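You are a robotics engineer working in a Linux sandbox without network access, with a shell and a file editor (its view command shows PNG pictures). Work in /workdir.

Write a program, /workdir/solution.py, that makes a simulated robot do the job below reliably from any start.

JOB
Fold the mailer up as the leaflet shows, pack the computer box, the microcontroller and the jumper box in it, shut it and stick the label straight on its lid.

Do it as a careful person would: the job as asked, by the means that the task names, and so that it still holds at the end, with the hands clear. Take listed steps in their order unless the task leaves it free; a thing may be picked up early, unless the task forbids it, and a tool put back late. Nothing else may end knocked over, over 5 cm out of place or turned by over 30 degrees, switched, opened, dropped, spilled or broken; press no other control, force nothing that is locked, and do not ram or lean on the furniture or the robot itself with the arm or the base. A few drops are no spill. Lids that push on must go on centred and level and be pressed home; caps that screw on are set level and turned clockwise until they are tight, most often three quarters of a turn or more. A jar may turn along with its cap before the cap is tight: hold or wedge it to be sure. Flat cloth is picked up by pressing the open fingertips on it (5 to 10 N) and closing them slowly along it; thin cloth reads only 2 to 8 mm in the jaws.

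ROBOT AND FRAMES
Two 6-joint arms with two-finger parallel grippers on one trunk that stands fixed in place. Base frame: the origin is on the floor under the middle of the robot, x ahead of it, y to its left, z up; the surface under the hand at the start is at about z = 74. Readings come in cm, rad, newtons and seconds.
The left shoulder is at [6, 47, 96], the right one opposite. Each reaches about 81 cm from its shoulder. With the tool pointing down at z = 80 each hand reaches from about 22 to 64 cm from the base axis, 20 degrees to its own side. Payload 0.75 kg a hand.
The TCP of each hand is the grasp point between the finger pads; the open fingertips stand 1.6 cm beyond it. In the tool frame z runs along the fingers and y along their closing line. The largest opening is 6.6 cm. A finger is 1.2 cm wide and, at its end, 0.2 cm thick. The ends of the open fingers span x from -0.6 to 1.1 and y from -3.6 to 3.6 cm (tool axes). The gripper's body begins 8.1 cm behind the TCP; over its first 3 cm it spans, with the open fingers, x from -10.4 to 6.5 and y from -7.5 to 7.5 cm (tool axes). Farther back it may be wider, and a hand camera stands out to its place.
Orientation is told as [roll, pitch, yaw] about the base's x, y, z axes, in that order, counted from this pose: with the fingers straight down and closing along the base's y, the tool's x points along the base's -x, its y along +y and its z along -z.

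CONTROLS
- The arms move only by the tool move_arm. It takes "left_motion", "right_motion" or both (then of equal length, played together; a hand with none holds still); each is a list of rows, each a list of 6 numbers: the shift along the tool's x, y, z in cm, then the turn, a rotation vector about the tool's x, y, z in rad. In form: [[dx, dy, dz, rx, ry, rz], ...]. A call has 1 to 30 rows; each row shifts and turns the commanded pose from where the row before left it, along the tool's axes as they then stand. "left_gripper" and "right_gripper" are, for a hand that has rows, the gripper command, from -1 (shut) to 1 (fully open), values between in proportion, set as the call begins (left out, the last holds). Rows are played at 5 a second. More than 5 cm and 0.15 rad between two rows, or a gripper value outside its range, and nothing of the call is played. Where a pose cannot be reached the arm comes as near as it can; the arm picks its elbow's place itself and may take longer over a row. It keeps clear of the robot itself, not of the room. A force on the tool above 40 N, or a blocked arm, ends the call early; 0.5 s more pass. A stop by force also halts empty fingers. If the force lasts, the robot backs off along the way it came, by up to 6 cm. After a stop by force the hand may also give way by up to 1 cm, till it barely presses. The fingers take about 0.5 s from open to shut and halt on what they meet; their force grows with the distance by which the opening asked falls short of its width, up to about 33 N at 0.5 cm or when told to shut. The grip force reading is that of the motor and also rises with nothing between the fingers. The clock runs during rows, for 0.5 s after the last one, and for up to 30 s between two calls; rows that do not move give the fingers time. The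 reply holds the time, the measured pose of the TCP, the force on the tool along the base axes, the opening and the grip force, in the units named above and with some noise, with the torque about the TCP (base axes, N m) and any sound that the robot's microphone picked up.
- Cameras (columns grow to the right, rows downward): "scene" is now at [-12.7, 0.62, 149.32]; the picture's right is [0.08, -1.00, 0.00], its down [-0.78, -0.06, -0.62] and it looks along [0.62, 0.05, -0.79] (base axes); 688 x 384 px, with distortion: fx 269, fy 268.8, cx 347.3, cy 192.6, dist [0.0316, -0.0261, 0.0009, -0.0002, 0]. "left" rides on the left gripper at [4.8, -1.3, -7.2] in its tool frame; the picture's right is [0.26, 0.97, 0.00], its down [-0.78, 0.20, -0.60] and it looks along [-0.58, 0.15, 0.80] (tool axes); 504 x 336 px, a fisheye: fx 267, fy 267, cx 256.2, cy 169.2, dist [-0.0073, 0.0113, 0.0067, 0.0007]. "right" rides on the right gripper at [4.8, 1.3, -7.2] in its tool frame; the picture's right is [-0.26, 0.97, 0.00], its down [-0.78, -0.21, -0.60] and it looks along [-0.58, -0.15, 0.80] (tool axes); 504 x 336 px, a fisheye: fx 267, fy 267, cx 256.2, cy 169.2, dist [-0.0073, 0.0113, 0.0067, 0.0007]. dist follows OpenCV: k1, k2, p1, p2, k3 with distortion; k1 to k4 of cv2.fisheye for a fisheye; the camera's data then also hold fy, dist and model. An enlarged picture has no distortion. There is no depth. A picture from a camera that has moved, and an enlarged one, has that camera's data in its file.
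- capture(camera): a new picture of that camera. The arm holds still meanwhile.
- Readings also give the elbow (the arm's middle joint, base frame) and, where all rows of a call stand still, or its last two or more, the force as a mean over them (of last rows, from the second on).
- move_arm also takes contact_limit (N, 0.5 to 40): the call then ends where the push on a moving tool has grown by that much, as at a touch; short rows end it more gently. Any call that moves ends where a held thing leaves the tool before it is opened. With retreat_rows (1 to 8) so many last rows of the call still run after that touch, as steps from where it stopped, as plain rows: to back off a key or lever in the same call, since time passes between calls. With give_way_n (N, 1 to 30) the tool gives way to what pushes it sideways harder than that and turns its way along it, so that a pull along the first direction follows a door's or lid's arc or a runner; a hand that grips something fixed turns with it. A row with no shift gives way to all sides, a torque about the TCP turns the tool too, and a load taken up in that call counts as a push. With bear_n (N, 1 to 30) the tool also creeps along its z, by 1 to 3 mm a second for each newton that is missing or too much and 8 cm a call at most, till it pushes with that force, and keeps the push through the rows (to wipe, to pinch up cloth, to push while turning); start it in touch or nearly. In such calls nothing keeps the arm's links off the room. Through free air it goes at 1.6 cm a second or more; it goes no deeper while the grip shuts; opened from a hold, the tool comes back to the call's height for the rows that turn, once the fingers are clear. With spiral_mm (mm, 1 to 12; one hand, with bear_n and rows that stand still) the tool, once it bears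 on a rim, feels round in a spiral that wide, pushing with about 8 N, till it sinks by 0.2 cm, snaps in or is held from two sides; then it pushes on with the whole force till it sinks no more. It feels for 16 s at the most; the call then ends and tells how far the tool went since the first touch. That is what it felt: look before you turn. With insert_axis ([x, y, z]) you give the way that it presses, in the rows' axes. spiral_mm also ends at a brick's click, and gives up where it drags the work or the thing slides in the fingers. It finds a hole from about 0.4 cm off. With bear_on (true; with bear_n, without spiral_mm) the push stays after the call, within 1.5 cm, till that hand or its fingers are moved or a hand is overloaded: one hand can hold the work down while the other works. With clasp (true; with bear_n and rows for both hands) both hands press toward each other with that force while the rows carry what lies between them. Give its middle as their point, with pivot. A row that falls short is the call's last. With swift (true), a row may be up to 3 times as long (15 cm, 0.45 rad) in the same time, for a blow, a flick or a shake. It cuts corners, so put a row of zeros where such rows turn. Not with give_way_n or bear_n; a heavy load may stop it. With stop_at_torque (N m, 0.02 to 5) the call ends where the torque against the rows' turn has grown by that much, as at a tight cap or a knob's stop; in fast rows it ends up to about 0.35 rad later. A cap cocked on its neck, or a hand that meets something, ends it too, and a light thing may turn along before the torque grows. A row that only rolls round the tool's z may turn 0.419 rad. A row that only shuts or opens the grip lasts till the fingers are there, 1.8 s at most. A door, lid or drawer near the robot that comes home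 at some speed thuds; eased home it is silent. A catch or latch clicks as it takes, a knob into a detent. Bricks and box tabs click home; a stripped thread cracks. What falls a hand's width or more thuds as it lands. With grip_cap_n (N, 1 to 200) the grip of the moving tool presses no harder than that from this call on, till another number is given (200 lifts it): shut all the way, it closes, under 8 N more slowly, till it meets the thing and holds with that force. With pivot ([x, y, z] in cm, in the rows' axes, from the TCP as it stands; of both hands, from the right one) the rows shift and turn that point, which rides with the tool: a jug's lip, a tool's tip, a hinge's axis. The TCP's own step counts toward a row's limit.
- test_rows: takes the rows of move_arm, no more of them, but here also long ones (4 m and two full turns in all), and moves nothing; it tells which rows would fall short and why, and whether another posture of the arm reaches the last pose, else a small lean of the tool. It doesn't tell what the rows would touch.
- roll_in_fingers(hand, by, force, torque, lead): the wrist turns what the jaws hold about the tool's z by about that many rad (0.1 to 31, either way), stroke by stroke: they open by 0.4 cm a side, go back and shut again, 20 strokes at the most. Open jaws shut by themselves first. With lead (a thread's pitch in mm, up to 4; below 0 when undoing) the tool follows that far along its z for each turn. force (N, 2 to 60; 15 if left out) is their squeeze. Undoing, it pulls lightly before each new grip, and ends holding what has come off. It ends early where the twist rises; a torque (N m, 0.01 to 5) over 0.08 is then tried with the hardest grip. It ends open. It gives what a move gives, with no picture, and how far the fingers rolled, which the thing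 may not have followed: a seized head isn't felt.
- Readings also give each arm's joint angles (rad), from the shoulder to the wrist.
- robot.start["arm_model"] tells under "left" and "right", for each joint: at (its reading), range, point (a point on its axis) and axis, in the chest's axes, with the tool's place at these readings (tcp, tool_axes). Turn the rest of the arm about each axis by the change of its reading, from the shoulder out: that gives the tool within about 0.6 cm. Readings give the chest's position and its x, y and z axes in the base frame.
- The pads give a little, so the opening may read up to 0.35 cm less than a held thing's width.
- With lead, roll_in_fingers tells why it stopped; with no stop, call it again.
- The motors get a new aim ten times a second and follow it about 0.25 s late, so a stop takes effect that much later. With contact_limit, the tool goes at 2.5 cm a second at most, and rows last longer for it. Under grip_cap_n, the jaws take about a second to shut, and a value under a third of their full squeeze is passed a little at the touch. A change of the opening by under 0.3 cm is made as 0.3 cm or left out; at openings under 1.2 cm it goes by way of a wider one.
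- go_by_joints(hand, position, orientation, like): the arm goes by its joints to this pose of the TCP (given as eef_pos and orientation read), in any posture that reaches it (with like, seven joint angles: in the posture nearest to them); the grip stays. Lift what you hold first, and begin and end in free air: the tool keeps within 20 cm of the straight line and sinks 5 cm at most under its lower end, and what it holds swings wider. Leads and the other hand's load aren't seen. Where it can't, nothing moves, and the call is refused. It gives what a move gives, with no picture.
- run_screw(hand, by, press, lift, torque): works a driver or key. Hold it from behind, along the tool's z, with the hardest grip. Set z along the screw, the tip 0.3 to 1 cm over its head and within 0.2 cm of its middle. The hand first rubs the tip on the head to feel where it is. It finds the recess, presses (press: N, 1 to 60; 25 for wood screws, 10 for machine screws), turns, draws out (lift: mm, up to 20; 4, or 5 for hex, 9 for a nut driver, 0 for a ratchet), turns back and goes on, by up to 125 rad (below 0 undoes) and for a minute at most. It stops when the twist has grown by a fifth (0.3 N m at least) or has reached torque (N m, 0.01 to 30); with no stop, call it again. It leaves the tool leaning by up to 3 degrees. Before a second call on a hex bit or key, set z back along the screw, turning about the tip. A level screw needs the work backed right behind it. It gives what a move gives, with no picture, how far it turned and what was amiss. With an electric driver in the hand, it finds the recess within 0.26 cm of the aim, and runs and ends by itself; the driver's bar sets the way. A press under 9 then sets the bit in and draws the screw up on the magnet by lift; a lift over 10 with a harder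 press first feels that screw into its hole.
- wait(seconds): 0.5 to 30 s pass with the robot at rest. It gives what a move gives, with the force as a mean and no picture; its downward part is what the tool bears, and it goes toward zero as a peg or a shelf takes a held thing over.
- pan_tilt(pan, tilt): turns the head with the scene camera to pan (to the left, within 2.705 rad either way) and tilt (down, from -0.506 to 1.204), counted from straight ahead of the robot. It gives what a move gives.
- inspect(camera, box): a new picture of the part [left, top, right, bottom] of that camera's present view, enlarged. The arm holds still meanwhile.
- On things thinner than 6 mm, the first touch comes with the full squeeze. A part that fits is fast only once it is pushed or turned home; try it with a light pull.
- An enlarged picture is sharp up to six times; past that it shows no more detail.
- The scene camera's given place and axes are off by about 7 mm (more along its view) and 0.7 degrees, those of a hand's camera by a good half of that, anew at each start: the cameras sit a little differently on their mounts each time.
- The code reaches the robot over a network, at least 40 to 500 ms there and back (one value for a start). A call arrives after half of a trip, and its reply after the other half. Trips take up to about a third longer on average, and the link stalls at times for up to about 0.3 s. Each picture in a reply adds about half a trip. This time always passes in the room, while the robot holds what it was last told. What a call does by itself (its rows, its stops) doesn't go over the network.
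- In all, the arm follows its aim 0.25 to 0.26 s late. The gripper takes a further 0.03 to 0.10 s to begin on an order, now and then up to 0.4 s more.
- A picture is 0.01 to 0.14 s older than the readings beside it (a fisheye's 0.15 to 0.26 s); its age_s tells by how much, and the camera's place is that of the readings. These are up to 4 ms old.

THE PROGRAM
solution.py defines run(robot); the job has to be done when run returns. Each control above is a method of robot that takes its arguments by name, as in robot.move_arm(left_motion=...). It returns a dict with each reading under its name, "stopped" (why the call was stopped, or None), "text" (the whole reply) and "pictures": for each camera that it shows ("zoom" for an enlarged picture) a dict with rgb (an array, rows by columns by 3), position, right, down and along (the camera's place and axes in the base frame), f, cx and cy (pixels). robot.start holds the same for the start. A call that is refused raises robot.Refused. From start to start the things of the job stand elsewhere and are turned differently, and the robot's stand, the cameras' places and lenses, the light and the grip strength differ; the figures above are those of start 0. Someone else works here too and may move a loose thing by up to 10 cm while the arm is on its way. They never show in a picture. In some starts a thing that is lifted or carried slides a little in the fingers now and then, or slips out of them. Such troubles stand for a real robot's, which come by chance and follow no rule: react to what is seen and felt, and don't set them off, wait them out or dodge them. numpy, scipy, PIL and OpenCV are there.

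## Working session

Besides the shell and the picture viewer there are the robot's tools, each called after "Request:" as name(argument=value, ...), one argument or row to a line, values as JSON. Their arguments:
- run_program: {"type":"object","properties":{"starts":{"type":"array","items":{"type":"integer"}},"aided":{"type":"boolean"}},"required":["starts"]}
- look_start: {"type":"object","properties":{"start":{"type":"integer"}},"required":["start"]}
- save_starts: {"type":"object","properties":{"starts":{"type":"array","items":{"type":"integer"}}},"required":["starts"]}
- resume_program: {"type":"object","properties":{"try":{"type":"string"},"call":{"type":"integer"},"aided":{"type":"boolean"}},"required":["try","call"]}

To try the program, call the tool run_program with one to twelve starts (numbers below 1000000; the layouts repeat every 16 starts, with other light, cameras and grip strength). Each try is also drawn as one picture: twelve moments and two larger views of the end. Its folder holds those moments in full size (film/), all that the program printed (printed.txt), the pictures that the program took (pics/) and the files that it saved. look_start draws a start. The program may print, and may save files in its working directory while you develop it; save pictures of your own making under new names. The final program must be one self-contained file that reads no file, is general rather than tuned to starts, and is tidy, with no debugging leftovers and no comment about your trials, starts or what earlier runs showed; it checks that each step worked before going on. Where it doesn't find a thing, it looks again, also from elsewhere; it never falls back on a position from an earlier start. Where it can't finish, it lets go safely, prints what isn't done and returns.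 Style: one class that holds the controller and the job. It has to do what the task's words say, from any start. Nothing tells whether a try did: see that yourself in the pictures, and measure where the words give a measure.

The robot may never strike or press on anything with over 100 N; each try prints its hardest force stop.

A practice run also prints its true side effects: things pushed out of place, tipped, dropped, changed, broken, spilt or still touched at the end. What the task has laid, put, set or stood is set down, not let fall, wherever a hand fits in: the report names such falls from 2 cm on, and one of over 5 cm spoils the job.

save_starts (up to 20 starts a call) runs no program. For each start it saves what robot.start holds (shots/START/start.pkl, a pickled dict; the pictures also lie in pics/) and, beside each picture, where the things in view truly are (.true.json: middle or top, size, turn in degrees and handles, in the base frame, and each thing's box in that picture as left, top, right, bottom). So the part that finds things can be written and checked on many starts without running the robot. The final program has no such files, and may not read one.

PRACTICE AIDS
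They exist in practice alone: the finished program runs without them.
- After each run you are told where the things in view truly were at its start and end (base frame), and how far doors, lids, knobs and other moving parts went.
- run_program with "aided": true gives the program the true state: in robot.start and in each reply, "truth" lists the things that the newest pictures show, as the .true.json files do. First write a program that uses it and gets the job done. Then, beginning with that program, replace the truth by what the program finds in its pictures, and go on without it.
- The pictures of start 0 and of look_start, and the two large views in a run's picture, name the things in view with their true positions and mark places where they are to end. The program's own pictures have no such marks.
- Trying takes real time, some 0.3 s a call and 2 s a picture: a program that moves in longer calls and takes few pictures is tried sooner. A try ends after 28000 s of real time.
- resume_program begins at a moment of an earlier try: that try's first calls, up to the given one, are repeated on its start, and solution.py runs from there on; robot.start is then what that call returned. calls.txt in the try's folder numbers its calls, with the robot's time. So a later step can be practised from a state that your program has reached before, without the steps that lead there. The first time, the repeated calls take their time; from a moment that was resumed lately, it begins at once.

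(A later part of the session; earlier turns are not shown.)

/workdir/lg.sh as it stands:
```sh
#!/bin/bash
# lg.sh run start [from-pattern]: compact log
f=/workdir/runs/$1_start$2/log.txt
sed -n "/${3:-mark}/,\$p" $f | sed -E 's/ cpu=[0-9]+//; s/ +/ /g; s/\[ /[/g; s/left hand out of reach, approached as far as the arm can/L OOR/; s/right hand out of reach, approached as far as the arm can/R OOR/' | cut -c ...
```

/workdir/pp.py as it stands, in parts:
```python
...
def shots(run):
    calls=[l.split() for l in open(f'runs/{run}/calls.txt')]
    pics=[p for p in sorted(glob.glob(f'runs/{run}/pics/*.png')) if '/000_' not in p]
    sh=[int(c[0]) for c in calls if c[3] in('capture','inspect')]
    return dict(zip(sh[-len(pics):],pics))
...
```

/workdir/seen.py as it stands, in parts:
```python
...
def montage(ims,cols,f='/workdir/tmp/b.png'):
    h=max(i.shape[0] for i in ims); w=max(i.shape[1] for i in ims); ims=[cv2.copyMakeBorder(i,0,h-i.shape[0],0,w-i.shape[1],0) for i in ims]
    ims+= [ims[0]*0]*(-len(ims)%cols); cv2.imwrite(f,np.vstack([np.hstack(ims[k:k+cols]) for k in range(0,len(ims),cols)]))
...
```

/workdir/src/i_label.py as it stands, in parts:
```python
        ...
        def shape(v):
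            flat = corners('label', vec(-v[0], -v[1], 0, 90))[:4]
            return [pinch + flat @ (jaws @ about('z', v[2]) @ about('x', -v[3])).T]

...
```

```bash
cd /workdir; ./lg.sh 078 13 'mark.*lock_side (-1' 150 | grep -E 'w\[|NOTE|roll_side|setback' | sed -E 's/roll_side://; s/\| M.*//' | head -32; for s in 0 1 2 3 5 12 13; do echo "== $s"; ./lg.sh 078 $s 'mark' 150 | grep -E 'roll_side:124[2-6] |lock_side \(' | sed -E 's/.*roll_side:124([0-9]) ([lr]) tip [^ ]+ ([^ ]+ [^ ]+) d.*\| (.*) \| M.*/\2\1 \3 (\4)/' | cut -c1-30 | tr '\n' ';' | cut -c1-420; echo; done
```

```text
 w[334] 1242 r tip -1.3 -16.0 5.4 d -0.2 0.2 0.0 F -2 -3 2 w3.17 | 35 8 30 
 w[336] 1243 r tip -1.4 -8.0 7.9 d -0.3 0.1 -0.3 F -4 -6 5 w3.17 | 90 16 40 
 w[338] 1244 r tip -1.4 -7.5 6.5 d -0.4 -0.0 -1.0 F -2 -5 7 w3.33 | 90 51 65 
 w[340] 1245 r tip -1.4 -7.4 6.1 d -0.4 -0.1 -1.0 F -4 -8 15 w3.47 | 90 72 51 
 w[342] 1246 r tip -1.3 -7.3 6.1 d -0.3 0.1 -0.2 F -8 -18 31 w3.5 | 90 78 46 
 w[345] 1248 r tip -1.4 -7.4 6.9 d -0.4 0.0 -0.4 F 1 -1 -4 w3.23 | 90 58 34 
 w[347] roll_glide r tip -0.8 -7.2 4.7 d 0.1 -0.1 -0.4 F 2 -3 -2 w4.64 | 90 68 38 
 w[349] roll_glide r tip -0.8 -6.9 3.5 d 0.1 0.1 -0.4 F -2 -7 4 w5.01 | 90 79 43 
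 w[351] roll_glide r tip -1.0 -6.7 2.6 d -0.1 0.3 -0.1 F -1 -6 3 w4.99 | 87 86 48 
 w[353] roll_glide r tip -1.0 -6.9 1.6 d -0.1 0.2 -0.2 F -1 -8 4 w4.14 | 89 94 52 
 NOTE 354 glide:362<1254 ['stopped in row 3 (right hand): the held thing left the tool; the commanded pose is now the measured one']
 NOTE 355 glide:362<1254 ['stopped in row 1 (right hand): the held thing left the tool; the commanded pose is now the measured one']
 w[357] roll_glide r tip -0.9 -7.4 2.0 d 0.0 0.2 0.3 F 1 3 -6 w2.93 | 89 98 59 
 w[359] roll_glide r tip -0.8 -7.6 2.7 d 0.1 0.5 0.8 F -2 -7 -1 w2.38 | 89 97 64 
 w[361] 1256 r tip -1.0 -7.7 3.0 d 0.1 0.7 0.9 F 2 9 -7 w2.14 | 89 90 74 
 w[363] 1257 r tip -0.7 -8.3 3.0 d 0.3 0.2 1.0 F 1 2 -4 w0.86 | 90 71 109 
 w[365] 1259 r tip -0.8 -8.4 2.5 d 0.2 0.1 0.8 F -3 -7 26 w0.83 | 90 80 101 
 w[367] 1260 r tip -0.9 -8.4 2.5 d 0.1 0.1 0.5 F 3 3 -7 w0.83 | 90 80 100 
 w[369] 1263 r tip -0.8 -8.3 2.8 d 0.2 0.2 0.8 F 1 2 -3 w1.54 | 90 80 99 
 w[371] 1256 r tip -0.8 -8.4 2.9 d 0.2 0.1 0.9 F 0 1 0 w0.86 | 90 80 100 
 w[373] 1257 r tip -0.8 -8.3 2.9 d 0.2 0.1 0.9 F 2 4 -0 w0.86 | 90 80 100 
 w[375] 1259 r tip -0.8 -8.4 2.2 d 0.2 0.1 0.4 F -2 -4 26 w0.83 | 90 81 99 
 w[377] 1260 r tip -0.9 -8.4 2.4 d 0.1 0.1 0.4 F 2 9 -9 w0.83 | 90 81 99 
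 w[379] 1263 r tip -0.9 -8.2 3.1 d 0.1 0.3 1.1 F 1 3 -3 w1.54 | 90 82 98 
 w[381] 1256 r tip -0.8 -8.3 3.1 d 0.2 0.1 1.1 F 2 5 -0 w0.86 | 90 82 99 
 w[383] 1257 r tip -0.8 -8.4 3.1 d 0.2 0.1 1.1 F 1 3 -0 w0.86 | 90 82 99 
 w[385] 1259 r tip -0.8 -8.4 2.2 d 0.2 0.1 0.4 F -3 -9 25 w0.83 | 90 83 97 
 w[387] 1260 r tip -1.0 -8.4 2.3 d 0.0 0.1 0.3 F 4 6 -8 w0.83 | 90 84 97 
 w[389] 1263 r tip -0.9 -8.2 3.0 d 0.1 0.3 1.0 F 1 4 -2 w1.54 | 90 84 96 
 w[391] 1264 r tip -0.9 -8.2 3.0 d 0.1 0.3 1.0 F 1 5 -3 w2.54 | 90 84 96 
 w[393] 1265 r tip -0.9 -8.1 9.6 d 0.1 0.4 1.1 F -1 -0 -3 w2.54 | 90 84 96 
 [331-393] roll_side -1 -> 0.00 M [34.3, 9.1] -4.0 {'Rinner': 96, 'Rwall top': 84, 'Router': 90}
== 0
== mark 210 lock_side (1,) t=4;l2 15.9 5.5 (40 22 1);l3 7.9 8.1 (90 26 2);l4 7.2 7.1 (90 63 8);l5 7.3 6.1 (89 97 8);l6 7.2 5.9 (90 98 21);== mark 328 lock_side (-1,) t=;r2 -16.1 5.4 (38 3 36);r3 -8.1 8.1 (90 4 38);r4 -7.5 7.0 (90 16 88);r5 -7.3 6.5 (90 16 105);r6 -7.3 6.1 (90 16 120);r2 -16.3 5.3 (52 34 80);r3 -8.2 8.0 (79 34 80);r4 -7.9 6.4 (78 32 90);r5 -7.6 6.2 (82 22 104);r6 -7.4 5.9 (84 26 106);

== 1
== mark 225 lock_side (1,) t=4;l2 16.2 5.3 (41 16 11);l3 8.1 7.9 (90 23 13);l4 7.3 6.8 (90 70 20);l5 7.3 6.1 (90 93 21);l6 7.3 5.8 (90 98 24);== mark 345 lock_side (-1,) t=;r2 -16.1 5.2 (38 4 37);r3 -8.2 8.0 (90 6 40);r4 -7.6 6.9 (90 22 81);r5 -7.3 6.4 (90 25 96);r6 -7.4 5.7 (87 72 72);r2 -16.1 5.4 (52 42 68);r3 -8.1 8.1 (81 42 68);r4 -7.7 6.3 (82 49 76);r5 -7.5 6.1 (83 51 79);r6 -7.3 5.8 (86 57 82);

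== 2
== mark 210 lock_side (1,) t=4;l2 16.3 5.4 (42 6 21);l3 8.3 8.1 (90 9 23);l4 7.4 7.3 (90 35 42);l5 7.5 6.3 (87 76 40);l6 7.5 5.7 (88 96 31);== mark 322 lock_side (-1,) t=;r2 -16.2 5.2 (40 6 21);r3 -8.2 7.9 (90 12 26);r4 -7.5 6.6 (89 69 38);r5 -7.5 6.0 (89 97 27);r6 -7.4 5.8 (89 99 28);

== 3
== mark 190 lock_side (1,) t=3;l2 15.9 5.3 (38 22 5);l3 7.9 7.9 (90 25 5);l4 7.1 6.9 (90 61 12);l5 7.2 6.0 (89 97 12);l6 7.2 5.6 (89 99 21);== mark 303 lock_side (-1,) t=;r2 -16.1 5.3 (38 25 4);r3 -8.1 7.9 (90 28 4);r4 -7.5 6.7 (88 79 11);r5 -7.5 6.2 (88 95 12);r6 -7.3 6.0 (90 96 12);

== 5
== mark 234 lock_side (1,) t=4;l2 16.3 5.6 (42 4 20);l3 8.4 8.1 (91 9 24);l4 7.5 7.2 (91 46 40);l5 7.6 6.3 (89 84 36);l6 7.5 5.9 (89 98 29);

== 12
== mark 213 lock_side (1,) t=4;l2 16.4 5.4 (38 21 3);l3 8.3 8.1 (89 23 3);l4 7.6 7.1 (90 55 8);l5 7.7 6.2 (87 94 8);l6 7.4 6.0 (90 94 9);== mark 335 lock_side (-1,) t=;r2 -16.4 5.0 (38 3 36);r3 -8.2 7.9 (90 5 40);r4 -7.7 7.1 (90 19 87);r5 -7.6 6.7 (90 23 97);r6 -7.4 6.0 (86 63 78);r2 -16.4 5.3 (52 37 71);r3 -8.4 7.8 (75 36 71);r4 -7.9 6.5 (78 41 80);r5 -7.5 6.3 (82 36 87);r6 -7.3 6.1 (84 31 93);

== 13
== mark 212 lock_side (1,) t=5;l2 16.1 5.5 (41 20 5);l3 8.1 8.0 (90 26 6);l4 7.3 7.2 (90 61 12);l5 7.4 6.4 (88 92 12);l6 7.3 5.8 (90 98 23);== mark 326 lock_side (-1,) t=;r2 -16.0 5.4 (35 8 30);r3 -8.0 7.9 (90 16 40);r4 -7.5 6.5 (90 51 65);r5 -7.4 6.1 (90 72 51);r6 -7.3 6.1 (90 78 46);r2 -15.9 5.4 (90 84 ?);r3 -7.8 7.8 (90 84 96);r4 -7.5 6.0 (90 84 96);r5 -7.4 5.8 (90 86 94);r6 -7.3 5.6 (90 94 86);
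```

```bash
cd /workdir; cat pp.py; ls runs/078_start5 | head -30; sed -n 330,345p runs/078_start5/calls.txt | cut -c1-250; ls runs/078_start5/pics | tail -60 | tr '\n' ' '
```

```text
from seen import *
def shots(run):
    calls=[l.split() for l in open(f'runs/{run}/calls.txt')]
    pics=[p for p in sorted(glob.glob(f'runs/{run}/pics/*.png')) if '/000_' not in p]
    sh=[int(c[0]) for c in calls if c[3] in('capture','inspect')]
    return dict(zip(sh[-len(pics):],pics))
if __name__=='__main__':
    ims=[]; cols=3; crop=(100,590)
    for x in sys.argv[1:]:
        if x.startswith('c'): cols=int(x[1:]); continue
        if x=='full': crop=(0,999); continue
        if 'start' in x: run=x; m=shots(run); continue
        lo,_,hi=x.partition('-')
        for n in ([n for n in m if int(lo)<=n<=int(hi)] if hi else [min(m,key=lambda n:abs(n-int(lo)))]):
            im=cv2.imread(m[n]); im=im[:,crop[0]:crop[1]].copy() if im.shape[1]>600 else im
            cv2.putText(im,f'{run} {n}',(3,14),0,0.5,(0,255,0),1); ims.append(im)
    montage(ims,cols)
calls.txt
film
film.png
log.txt
pics
printed.txt
seen.pkl
solution.py
state_0.pkl
state_148.pkl
state_177.pkl
state_213.pkl
state_234.pkl
state_297.pkl
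state_328.pkl
state_34.pkl
state_381.pkl
state_49.pkl
state_64.pkl
state_79.pkl
330 616.7 s move_arm
331 618.5 s move_arm
332 619.7 s move_arm
333 621.1 s move_arm
334 623.1 s move_arm
335 624.7 s move_arm
336 626.5 s move_arm
337 631.6 s move_arm
338 632.8 s move_arm
339 636.7 s move_arm
340 639.1 s move_arm
341 643.6 s move_arm
342 646.4 s move_arm
343 646.5 s inspect
344 647.9 s move_arm
345 649.4 s move_arm
298_zoom.json 298_zoom.png 300_zoom.json 300_zoom.png 302_zoom.json 302_zoom.png 306_zoom.json 306_zoom.png 308_zoom.json 308_zoom.png 310_zoom.json 310_zoom.png 312_zoom.json 312_zoom.png 314_zoom.json 314_zoom.png 316_zoom.json 316_zoom.png 318_zoom.json 318_zoom.png 320_zoom.json 320_zoom.png 322_zoom.json 322_zoom.png 324_zoom.json 324_zoom.png 326_zoom.json 326_zoom.png 328_zoom.json 328_zoom.png 330_zoom.json 330_zoom.png 331_zoom.json 331_zoom.png 340_zoom.json 340_zoom.png 352_zoom.json 352_zoom.png 359_zoom.json 359_zoom.png 366_zoom.json 366_zoom.png 372_zoom.json 372_zoom.png 373_zoom.json 373_zoom.png 388_zoom.json 388_zoom.png 394_zoom.json 394_zoom.png 395_zoom.json 395_zoom.png 400_zoom.json 400_zoom.png 417_zoom.json 417_zoom.png 422_zoom.json 422_zoom.png 423_zoom.json 423_zoom.png 
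```

```bash
cd /workdir; python3 pp.py c2 078_start5 329 343 349 371; ./lg.sh 078 5 'mark 297' 170 | grep -v 'w\[' | head -12; cat runs/078_start5/printed.txt | tail -5 | cut -c1-300
```

```text
== mark 297 turn_ears_in (-1,) t=530.6
 [299] locate [34. 8.8 -5.8] err [0.2 -0. -0.8] share 0.70 winL:0/13
 [304-309] draw_ear -1 M [33.8, 8.8] -5.0 {'Rback ear': 54, 'back': 91, 'Linner': 86, 'Lwall top': 93}
 [310-315] fold_ear -1 1 M [34.0, 9.0] -4.0 {'Rback ear': 89, 'front': 88}
 [316-322] fold_ear -1 -1 M [33.9, 9.0] -4.0 {'Rfront ear': 96}
 [328] locate [34.2 8.9 -4.8] err [0.3 -0.1 -0.8] share 0.73 winL:0/13
== mark 328 stand_side (-1,) t=611.7
 [329] locate [34.2 8.9 -4.6] err [0.3 -0.1 -0.6] share 0.71 winL:0/13
 [333-342] raise_side -1 M [34.0, 9.2] -4.0 {'Rlid wing': -13}
 [349] locate [34.2 9.2 -3.9] err [0.3 -0.1 0.1] share 0.71 winL:0/13
setback: a side panel did not come up
 at stand_side:1585 < persist:1507
```

View /workdir/tmp/b.png

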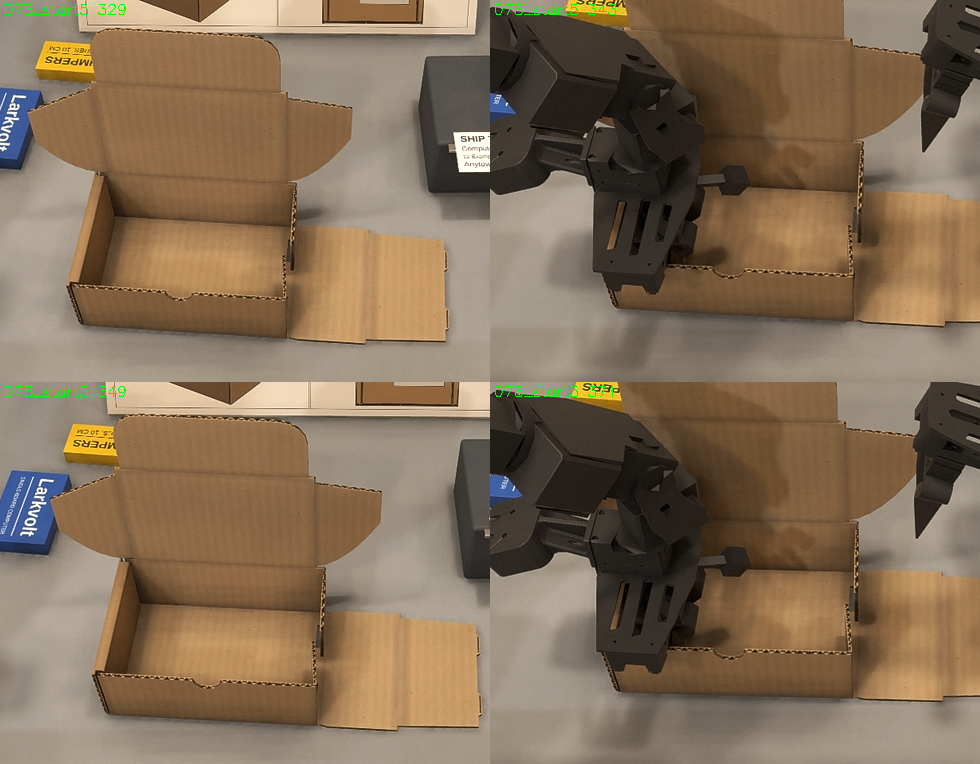

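```bash
cd /workdir; for s in 2 3 14; do echo "=== $s"; ./lg.sh 078 $s 'mark.*shut ' 170 | sed -E 's/shut_lid://' | head -34; done
```

```text
=== 2
== mark 477 shut () t=904.5
 [478] locate [33.5 9.5 -6.6] err [-0.1 0.6 0.4] share 0.84 
 [483] locate [33.5 9.5 -6.6] err [-0.1 0.6 0.4] share 0.85 winR:90/99
 [483-490] crease_tuck M [33.7, 9.0] -7.0 {'lid': -1, 'tuck flap': 50}
 w[494] 1416 l tip 4.1 -0.1 21.1 d -0.0 -0.1 0.1 F 7 -4 -0 w5.98 | -1 50 93 99 | M 0.1 -0.0 0.0
 w[496] 1417 l tip 0.1 -0.0 16.8 d 0.1 0.0 0.3 F 5 -3 2 w5.98 | 12 88 93 99 | M 0.1 -0.0 0.0
 w[498] 1418 l tip -0.3 -0.1 16.3 d -0.0 -0.1 0.3 F 4 -3 2 w4.71 | 13 92 93 99 | M 0.1 -0.0 0.0
 w[500] 1419 l tip -3.7 -0.2 10.7 d 0.1 -0.1 0.2 F -1 1 5 w4.75 | 41 111 93 99 | M 0.1 -0.0 0.0
 w[502] 1420 l tip -4.3 -0.2 8.3 d -0.1 -0.2 0.3 F -1 -1 5 w4.64 | 56 114 93 99 | M 0.1 -0.0 0.0
 w[504] 1421 l tip -4.7 -0.2 6.9 d -0.1 -0.2 0.3 F -3 1 7 w4.66 | 68 111 93 99 | M 0.1 -0.0 0.0
 w[506] 1422 l tip -2.9 -0.0 9.1 d 0.1 -0.0 0.1 F 0 2 0 w4.62 | 72 102 93 99 | M 0.1 -0.0 0.0
 w[510] 1424 l tip -3.6 -0.1 6.7 d -0.2 -0.1 0.1 F -1 1 14 w4.6 | 91 88 93 99 | M -0.4 -6.0 0.0
 w[513] 1426 l tip -3.3 -0.1 12.1 d -0.1 -0.1 0.2 F 1 1 -4 w4.6 | 92 88 93 99 | M -0.4 -6.2 -1.0
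 [491-513] shut_lid M [33.2, 2.8] -8.0 11 {'lid': 92, 'tuck flap': 88}
 [517] locate [46.1 21.3 -5.6] err [13.2 46.1 -4.6] share 0.00 lid:92/92 tuck:90/88 winR:90/99
 BAD place
 [518] locate [56. -2.9 -31.6] err [23.1 22. -30.6] share 0.00 lid:92/92 tuck:90/88 winR:90/99
 BAD place
 [519] locate [73.8 -6.7 -81.6] err [40.9 18.2 -80.6] share 0.14 lid:92/92 tuck:90/88 winR:90/99
 BAD place
 [520] locate [88.1 -9.4 -4.6] err [55.2 15.5 -3.6] share 0.11 lid:92/92 tuck:90/88 winR:90/99
 BAD place
 [521] locate [76.4 -7.2 -14.8] err [43.5 17.7 -13.8] share 0.20 lid:68/92 tuck:90/88 winR:90/99
 BAD place
 BAD angle lid
setback: the mailer was lost from sight
 at locate:945 < settle:1058 < shut:1631 < persist:1507
 setback M [32.9, -24.9] -1.0 48 {'Rwall top': 84, 'Llid wing': 88, 'Linner': 88}
 [528] locate [76.4 -7.3 -15.3] err [43.6 26.2 -14.3] share 0.15 walF:76/89 winR:90/99
 BAD place
 [529] locate [76.4 -7.2 -14.9] err [43.6 26.3 -13.9] share 0.13 walF:82/89 winR:90/99
 BAD place
 [530] locate [76.5 -7.1 -15.9] err [43.7 26.4 -14.9] share 0.14 winR:90/99
 BAD place
=== 3
== mark 447 shut () t=839.5
 [448] locate [35.4 2.2 -4.4] err [0.5 -0.1 -1.4] share 0.85 
 [453] locate [35.5 2.2 -4.5] err [0.6 -0.1 -1.5] share 0.86 
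 [453-460] crease_tuck M [35.1, 2.3] -5.0 {'lid': 1, 'tuck flap': 50}
 w[464] 1416 l tip 4.1 -0.2 20.9 d -0.0 -0.3 -0.1 F 7 -6 -1 w6.0 | 1 50 95 97 | M 0.1 0.1 -1.7
 w[466] 1417 l tip 0.2 -0.0 16.5 d 0.2 -0.0 0.2 F 5 -4 3 w6.0 | 12 89 95 97 | M 0.1 0.1 -1.7
 w[468] 1418 l tip -0.0 0.0 16.1 d 0.2 -0.0 0.1 F 5 -4 2 w4.72 | 13 93 95 97 | M 0.1 0.1 -1.7
 w[470] 1419 l tip -3.7 -0.2 10.5 d 0.1 -0.2 -0.0 F -1 0 7 w4.76 | 41 112 95 97 | M 0.1 0.1 -1.7
 w[472] 1420 l tip -4.4 -0.2 8.0 d -0.1 -0.2 -0.0 F -5 5 6 w4.76 | 56 114 95 97 | M 0.1 0.1 -1.7
 w[474] 1421 l tip -4.6 -0.2 6.7 d 0.0 -0.2 0.1 F -3 1 6 w4.76 | 68 111 95 97 | M 0.1 0.1 -1.7
 NOTE 475 1422<shut:1630 ['stopped in row 4 (left hand): the held thing left the tool; the commanded pose is now the measured one']
 w[477] 1422 l tip -2.6 -0.0 9.3 d 0.4 -0.1 0.3 F 0 2 -1 w4.72 | 68 104 95 97 | M -0.6 0.1 2.3
 w[481] 1424 l tip -3.3 -0.1 6.6 d 0.1 -0.1 0.0 F 0 -0 4 w4.72 | 87 92 94 97 | M -0.7 0.1 2.3
 w[484] 1426 l tip -2.9 -0.3 12.9 d 0.3 -0.3 1.0 F -1 -0 -4 w4.72 | 89 91 94 97 | M -0.7 0.2 2.3
 [461-484] shut_lid M [34.3, 2.4] -1.0 {'front': 89, 'lid': 89, 'tuck flap': 91}
 [490] locate [34.7 2.3 -1.9] err [0.4 -0.1 -0.9] share 0.96 
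setback: the lid did not stay shut
 at shut:1633 < persist:1507
 setback M [34.3, 2.4] -1.0 {}
 [496] locate [34.7 2.3 -1.8] err [0.4 -0.1 -0.8] share 0.60 
 [501] locate [34.8 2.4 -1.9] err [0.5 -0. -0.9] share 0.59 lid:32/89 earFR:98/91
 w[504] 1416 l tip 4.2 -0.2 20.9 d 0.1 -0.2 -0.0 F 8 -5 -1 w5.92 | 89 91 94 97 | M 0.0 -0.0 -0.3
 w[506] 1417 l tip 0.2 0.2 15.9 d 0.2 0.2 -0.5 F 6 -5 -1 w5.92 | 89 91 94 97 | M 0.0 -0.0 -0.3
 w[508] 1418 l tip -0.0 0.2 15.5 d 0.2 0.2 -0.6 F 6 -4 -1 w4.72 | 89 91 94 97 | M 0.0 -0.0 -0.3
 w[510] 1419 l tip -3.6 0.4 9.9 d 0.3 0.4 -0.6 F 1 -0 2 w4.72 | 89 91 94 97 | M 0.0 -0.0 -0.3
 w[512] 1420 l tip -3.8 0.4 7.7 d 0.5 0.4 -0.3 F -1 5 -0 w4.72 | 89 91 94 97 | M 0.0 -0.0 -0.3
 w[514] 1421 l tip -4.0 0.4 6.4 d 0.7 0.4 -0.2 F 1 -0 3 w4.68 | 89 90 94 97 | M 0.0 -0.0 -0.3
 w[516] 1422 l tip -3.0 0.2 8.4 d 0.0 0.1 -0.6 F -1 1 -3 w4.72 | 90 89 94 97 | M 0.0 0.1 -0.3
 w[520] 1424 l tip -3.4 0.1 6.6 d 0.0 0.0 -0.0 F -4 3 13 w4.72 | 92 88 94 97 | M 0.0 -5.9 -0.3
 w[523] 1426 l tip -3.1 -0.0 11.8 d 0.1 -0.1 -0.1 F 0 -0 -3 w4.72 | 92 88 94 97 | M -0.1 -6.0 -0.3
 [501-523] shut_lid M [34.2, -3.6] -1.0 11 {'Rinner': 93, 'Rwall top': 86, 'lid': 92, 'tuck flap': 88}
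 [527] locate [47.6 13.2 11.1] err [14.4 41.1 9.1] share 0.00 lid:92/92 tuck:90/88
 BAD place
 [528] locate [55.6 -14.8 -26.9] err [22.4 13.2 -28.9] share 0.00 lid:92/92 tuck:90/88
=== 14
== mark 566 shut () t=1198.1
 [567] locate [33.4 12.3 -5.7] err [0. 0. -0.7] share 0.82 
 [572] locate [33.4 12.3 -5.6] err [0. 0.1 -0.6] share 0.84 earFR:82/90
 [572-579] crease_tuck M [33.4, 12.2] -5.0 {'Rwall top': 95, 'tuck flap': 50}
 w[583] 1416 l tip 4.0 0.0 20.9 d -0.1 0.0 -0.1 F 6 -3 0 w5.98 | 0 50 95 99 | M -0.1 -0.1 -0.2
 w[585] 1417 l tip 0.0 -0.1 16.7 d -0.1 -0.2 0.3 F 4 -2 2 w6.0 | 12 89 95 99 | M -0.1 -0.1 -0.2
 w[587] 1418 l tip -0.3 -0.2 16.3 d -0.1 -0.1 0.2 F 4 -3 2 w4.69 | 14 94 95 99 | M -0.1 -0.1 -0.2
 w[589] 1419 l tip -4.0 -0.2 10.6 d -0.2 -0.2 0.1 F -1 -1 4 w4.56 | 43 112 95 99 | M -0.1 -0.1 -0.2
 w[591] 1420 l tip -4.5 -0.2 8.3 d -0.2 -0.2 0.3 F -2 -1 7 w4.61 | 58 115 95 99 | M -0.1 -0.1 -0.2
 w[593] 1421 l tip -4.8 -0.3 6.8 d -0.3 -0.2 0.2 F -0 -0 5 w4.61 | 72 109 95 99 | M -0.1 -0.1 -0.2
 w[595] 1422 l tip -3.0 0.0 9.2 d 0.0 0.0 0.2 F -1 0 0 w4.56 | 74 102 95 99 | M -0.1 -0.1 -0.2
 w[599] 1424 l tip -3.7 0.2 6.3 d -0.2 0.3 -0.3 F 0 1 8 w4.56 | 91 88 95 99 | M -0.1 0.1 -0.2
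 w[602] 1426 l tip -3.2 -0.1 11.9 d 0.0 -0.1 -0.0 F 0 0 -4 w4.52 | 91 88 95 99 | M -0.1 0.0 -0.2
 [580-602] shut_lid M [33.4, 12.3] -5.0 {'Rwall top': 93, 'tuck flap': 88, 'lid': 91}
 [607] locate [33.4 12.4 -5.4] err [0. 0.1 -0.4] share 0.89 
== mark 607 stick_label () t=1287.5
 [608] locate [33.4 12.4 -5.4] err [-0. 0.1 -0.4] share 0.61 
 [612] label scene [40.9 -11.3 -90.5] err [-0.3 -0.1 -0.5]
 [614] label hand [41. -11.4 -90.6] err [-0.2 -0.2 -0.6]
 [612-618] peel_label 
 [619] locate [33.4 12.4 -5.3] err [0. 0.1 -0.3] share 0.89 earFR:82/90
 [623] held label True [-1.59 -3.85 11.34] (array([0.92, -1.51, 9.9 ]), np.float64(-4.7), 37, 623)
 [619-633] lay_label 
 NOTE 636 travel:513<park:530 ["R OOR: row 4 (row 4: the arm can't take that pose from this posture; short by 1.5 cm and 0.07 rad)"]
 [639] locate [33.5 12. -5.2] err [-0.1 0.1 -1.2] share 0.76 
 [640] label scene [33.6 9.9 84.1] err [-0. 0. -0.9]
The job is done.
== mark 640 end t=1351.8
```

```bash
cd /workdir; cat > t37.py <<'E'
from pp import *
ims=[]
for run,ns in (('078_start3',(453,464,501,504,516,520)),('078_start2',(483,494,506,510)),('078_start14',(572,595))):
    m=shots(run)
    for n in ns:
        k=min(m,key=lambda a:abs(a-n)); im=cv2.imread(m[k]); h,w=im.shape[:2]
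        im=cv2.resize(im[h//2-40:h-20,w//2:w//2+220],None,fx=1.6,fy=1.6,interpolation=cv2.INTER_CUBIC)
        cv2.putText(im,f'{run[4:]} {k}',(3,14),0,0.5,(0,255,0),1); ims.append(im)
montage(ims,4)
E
python3 t37.py
```

```text
(no output)
```

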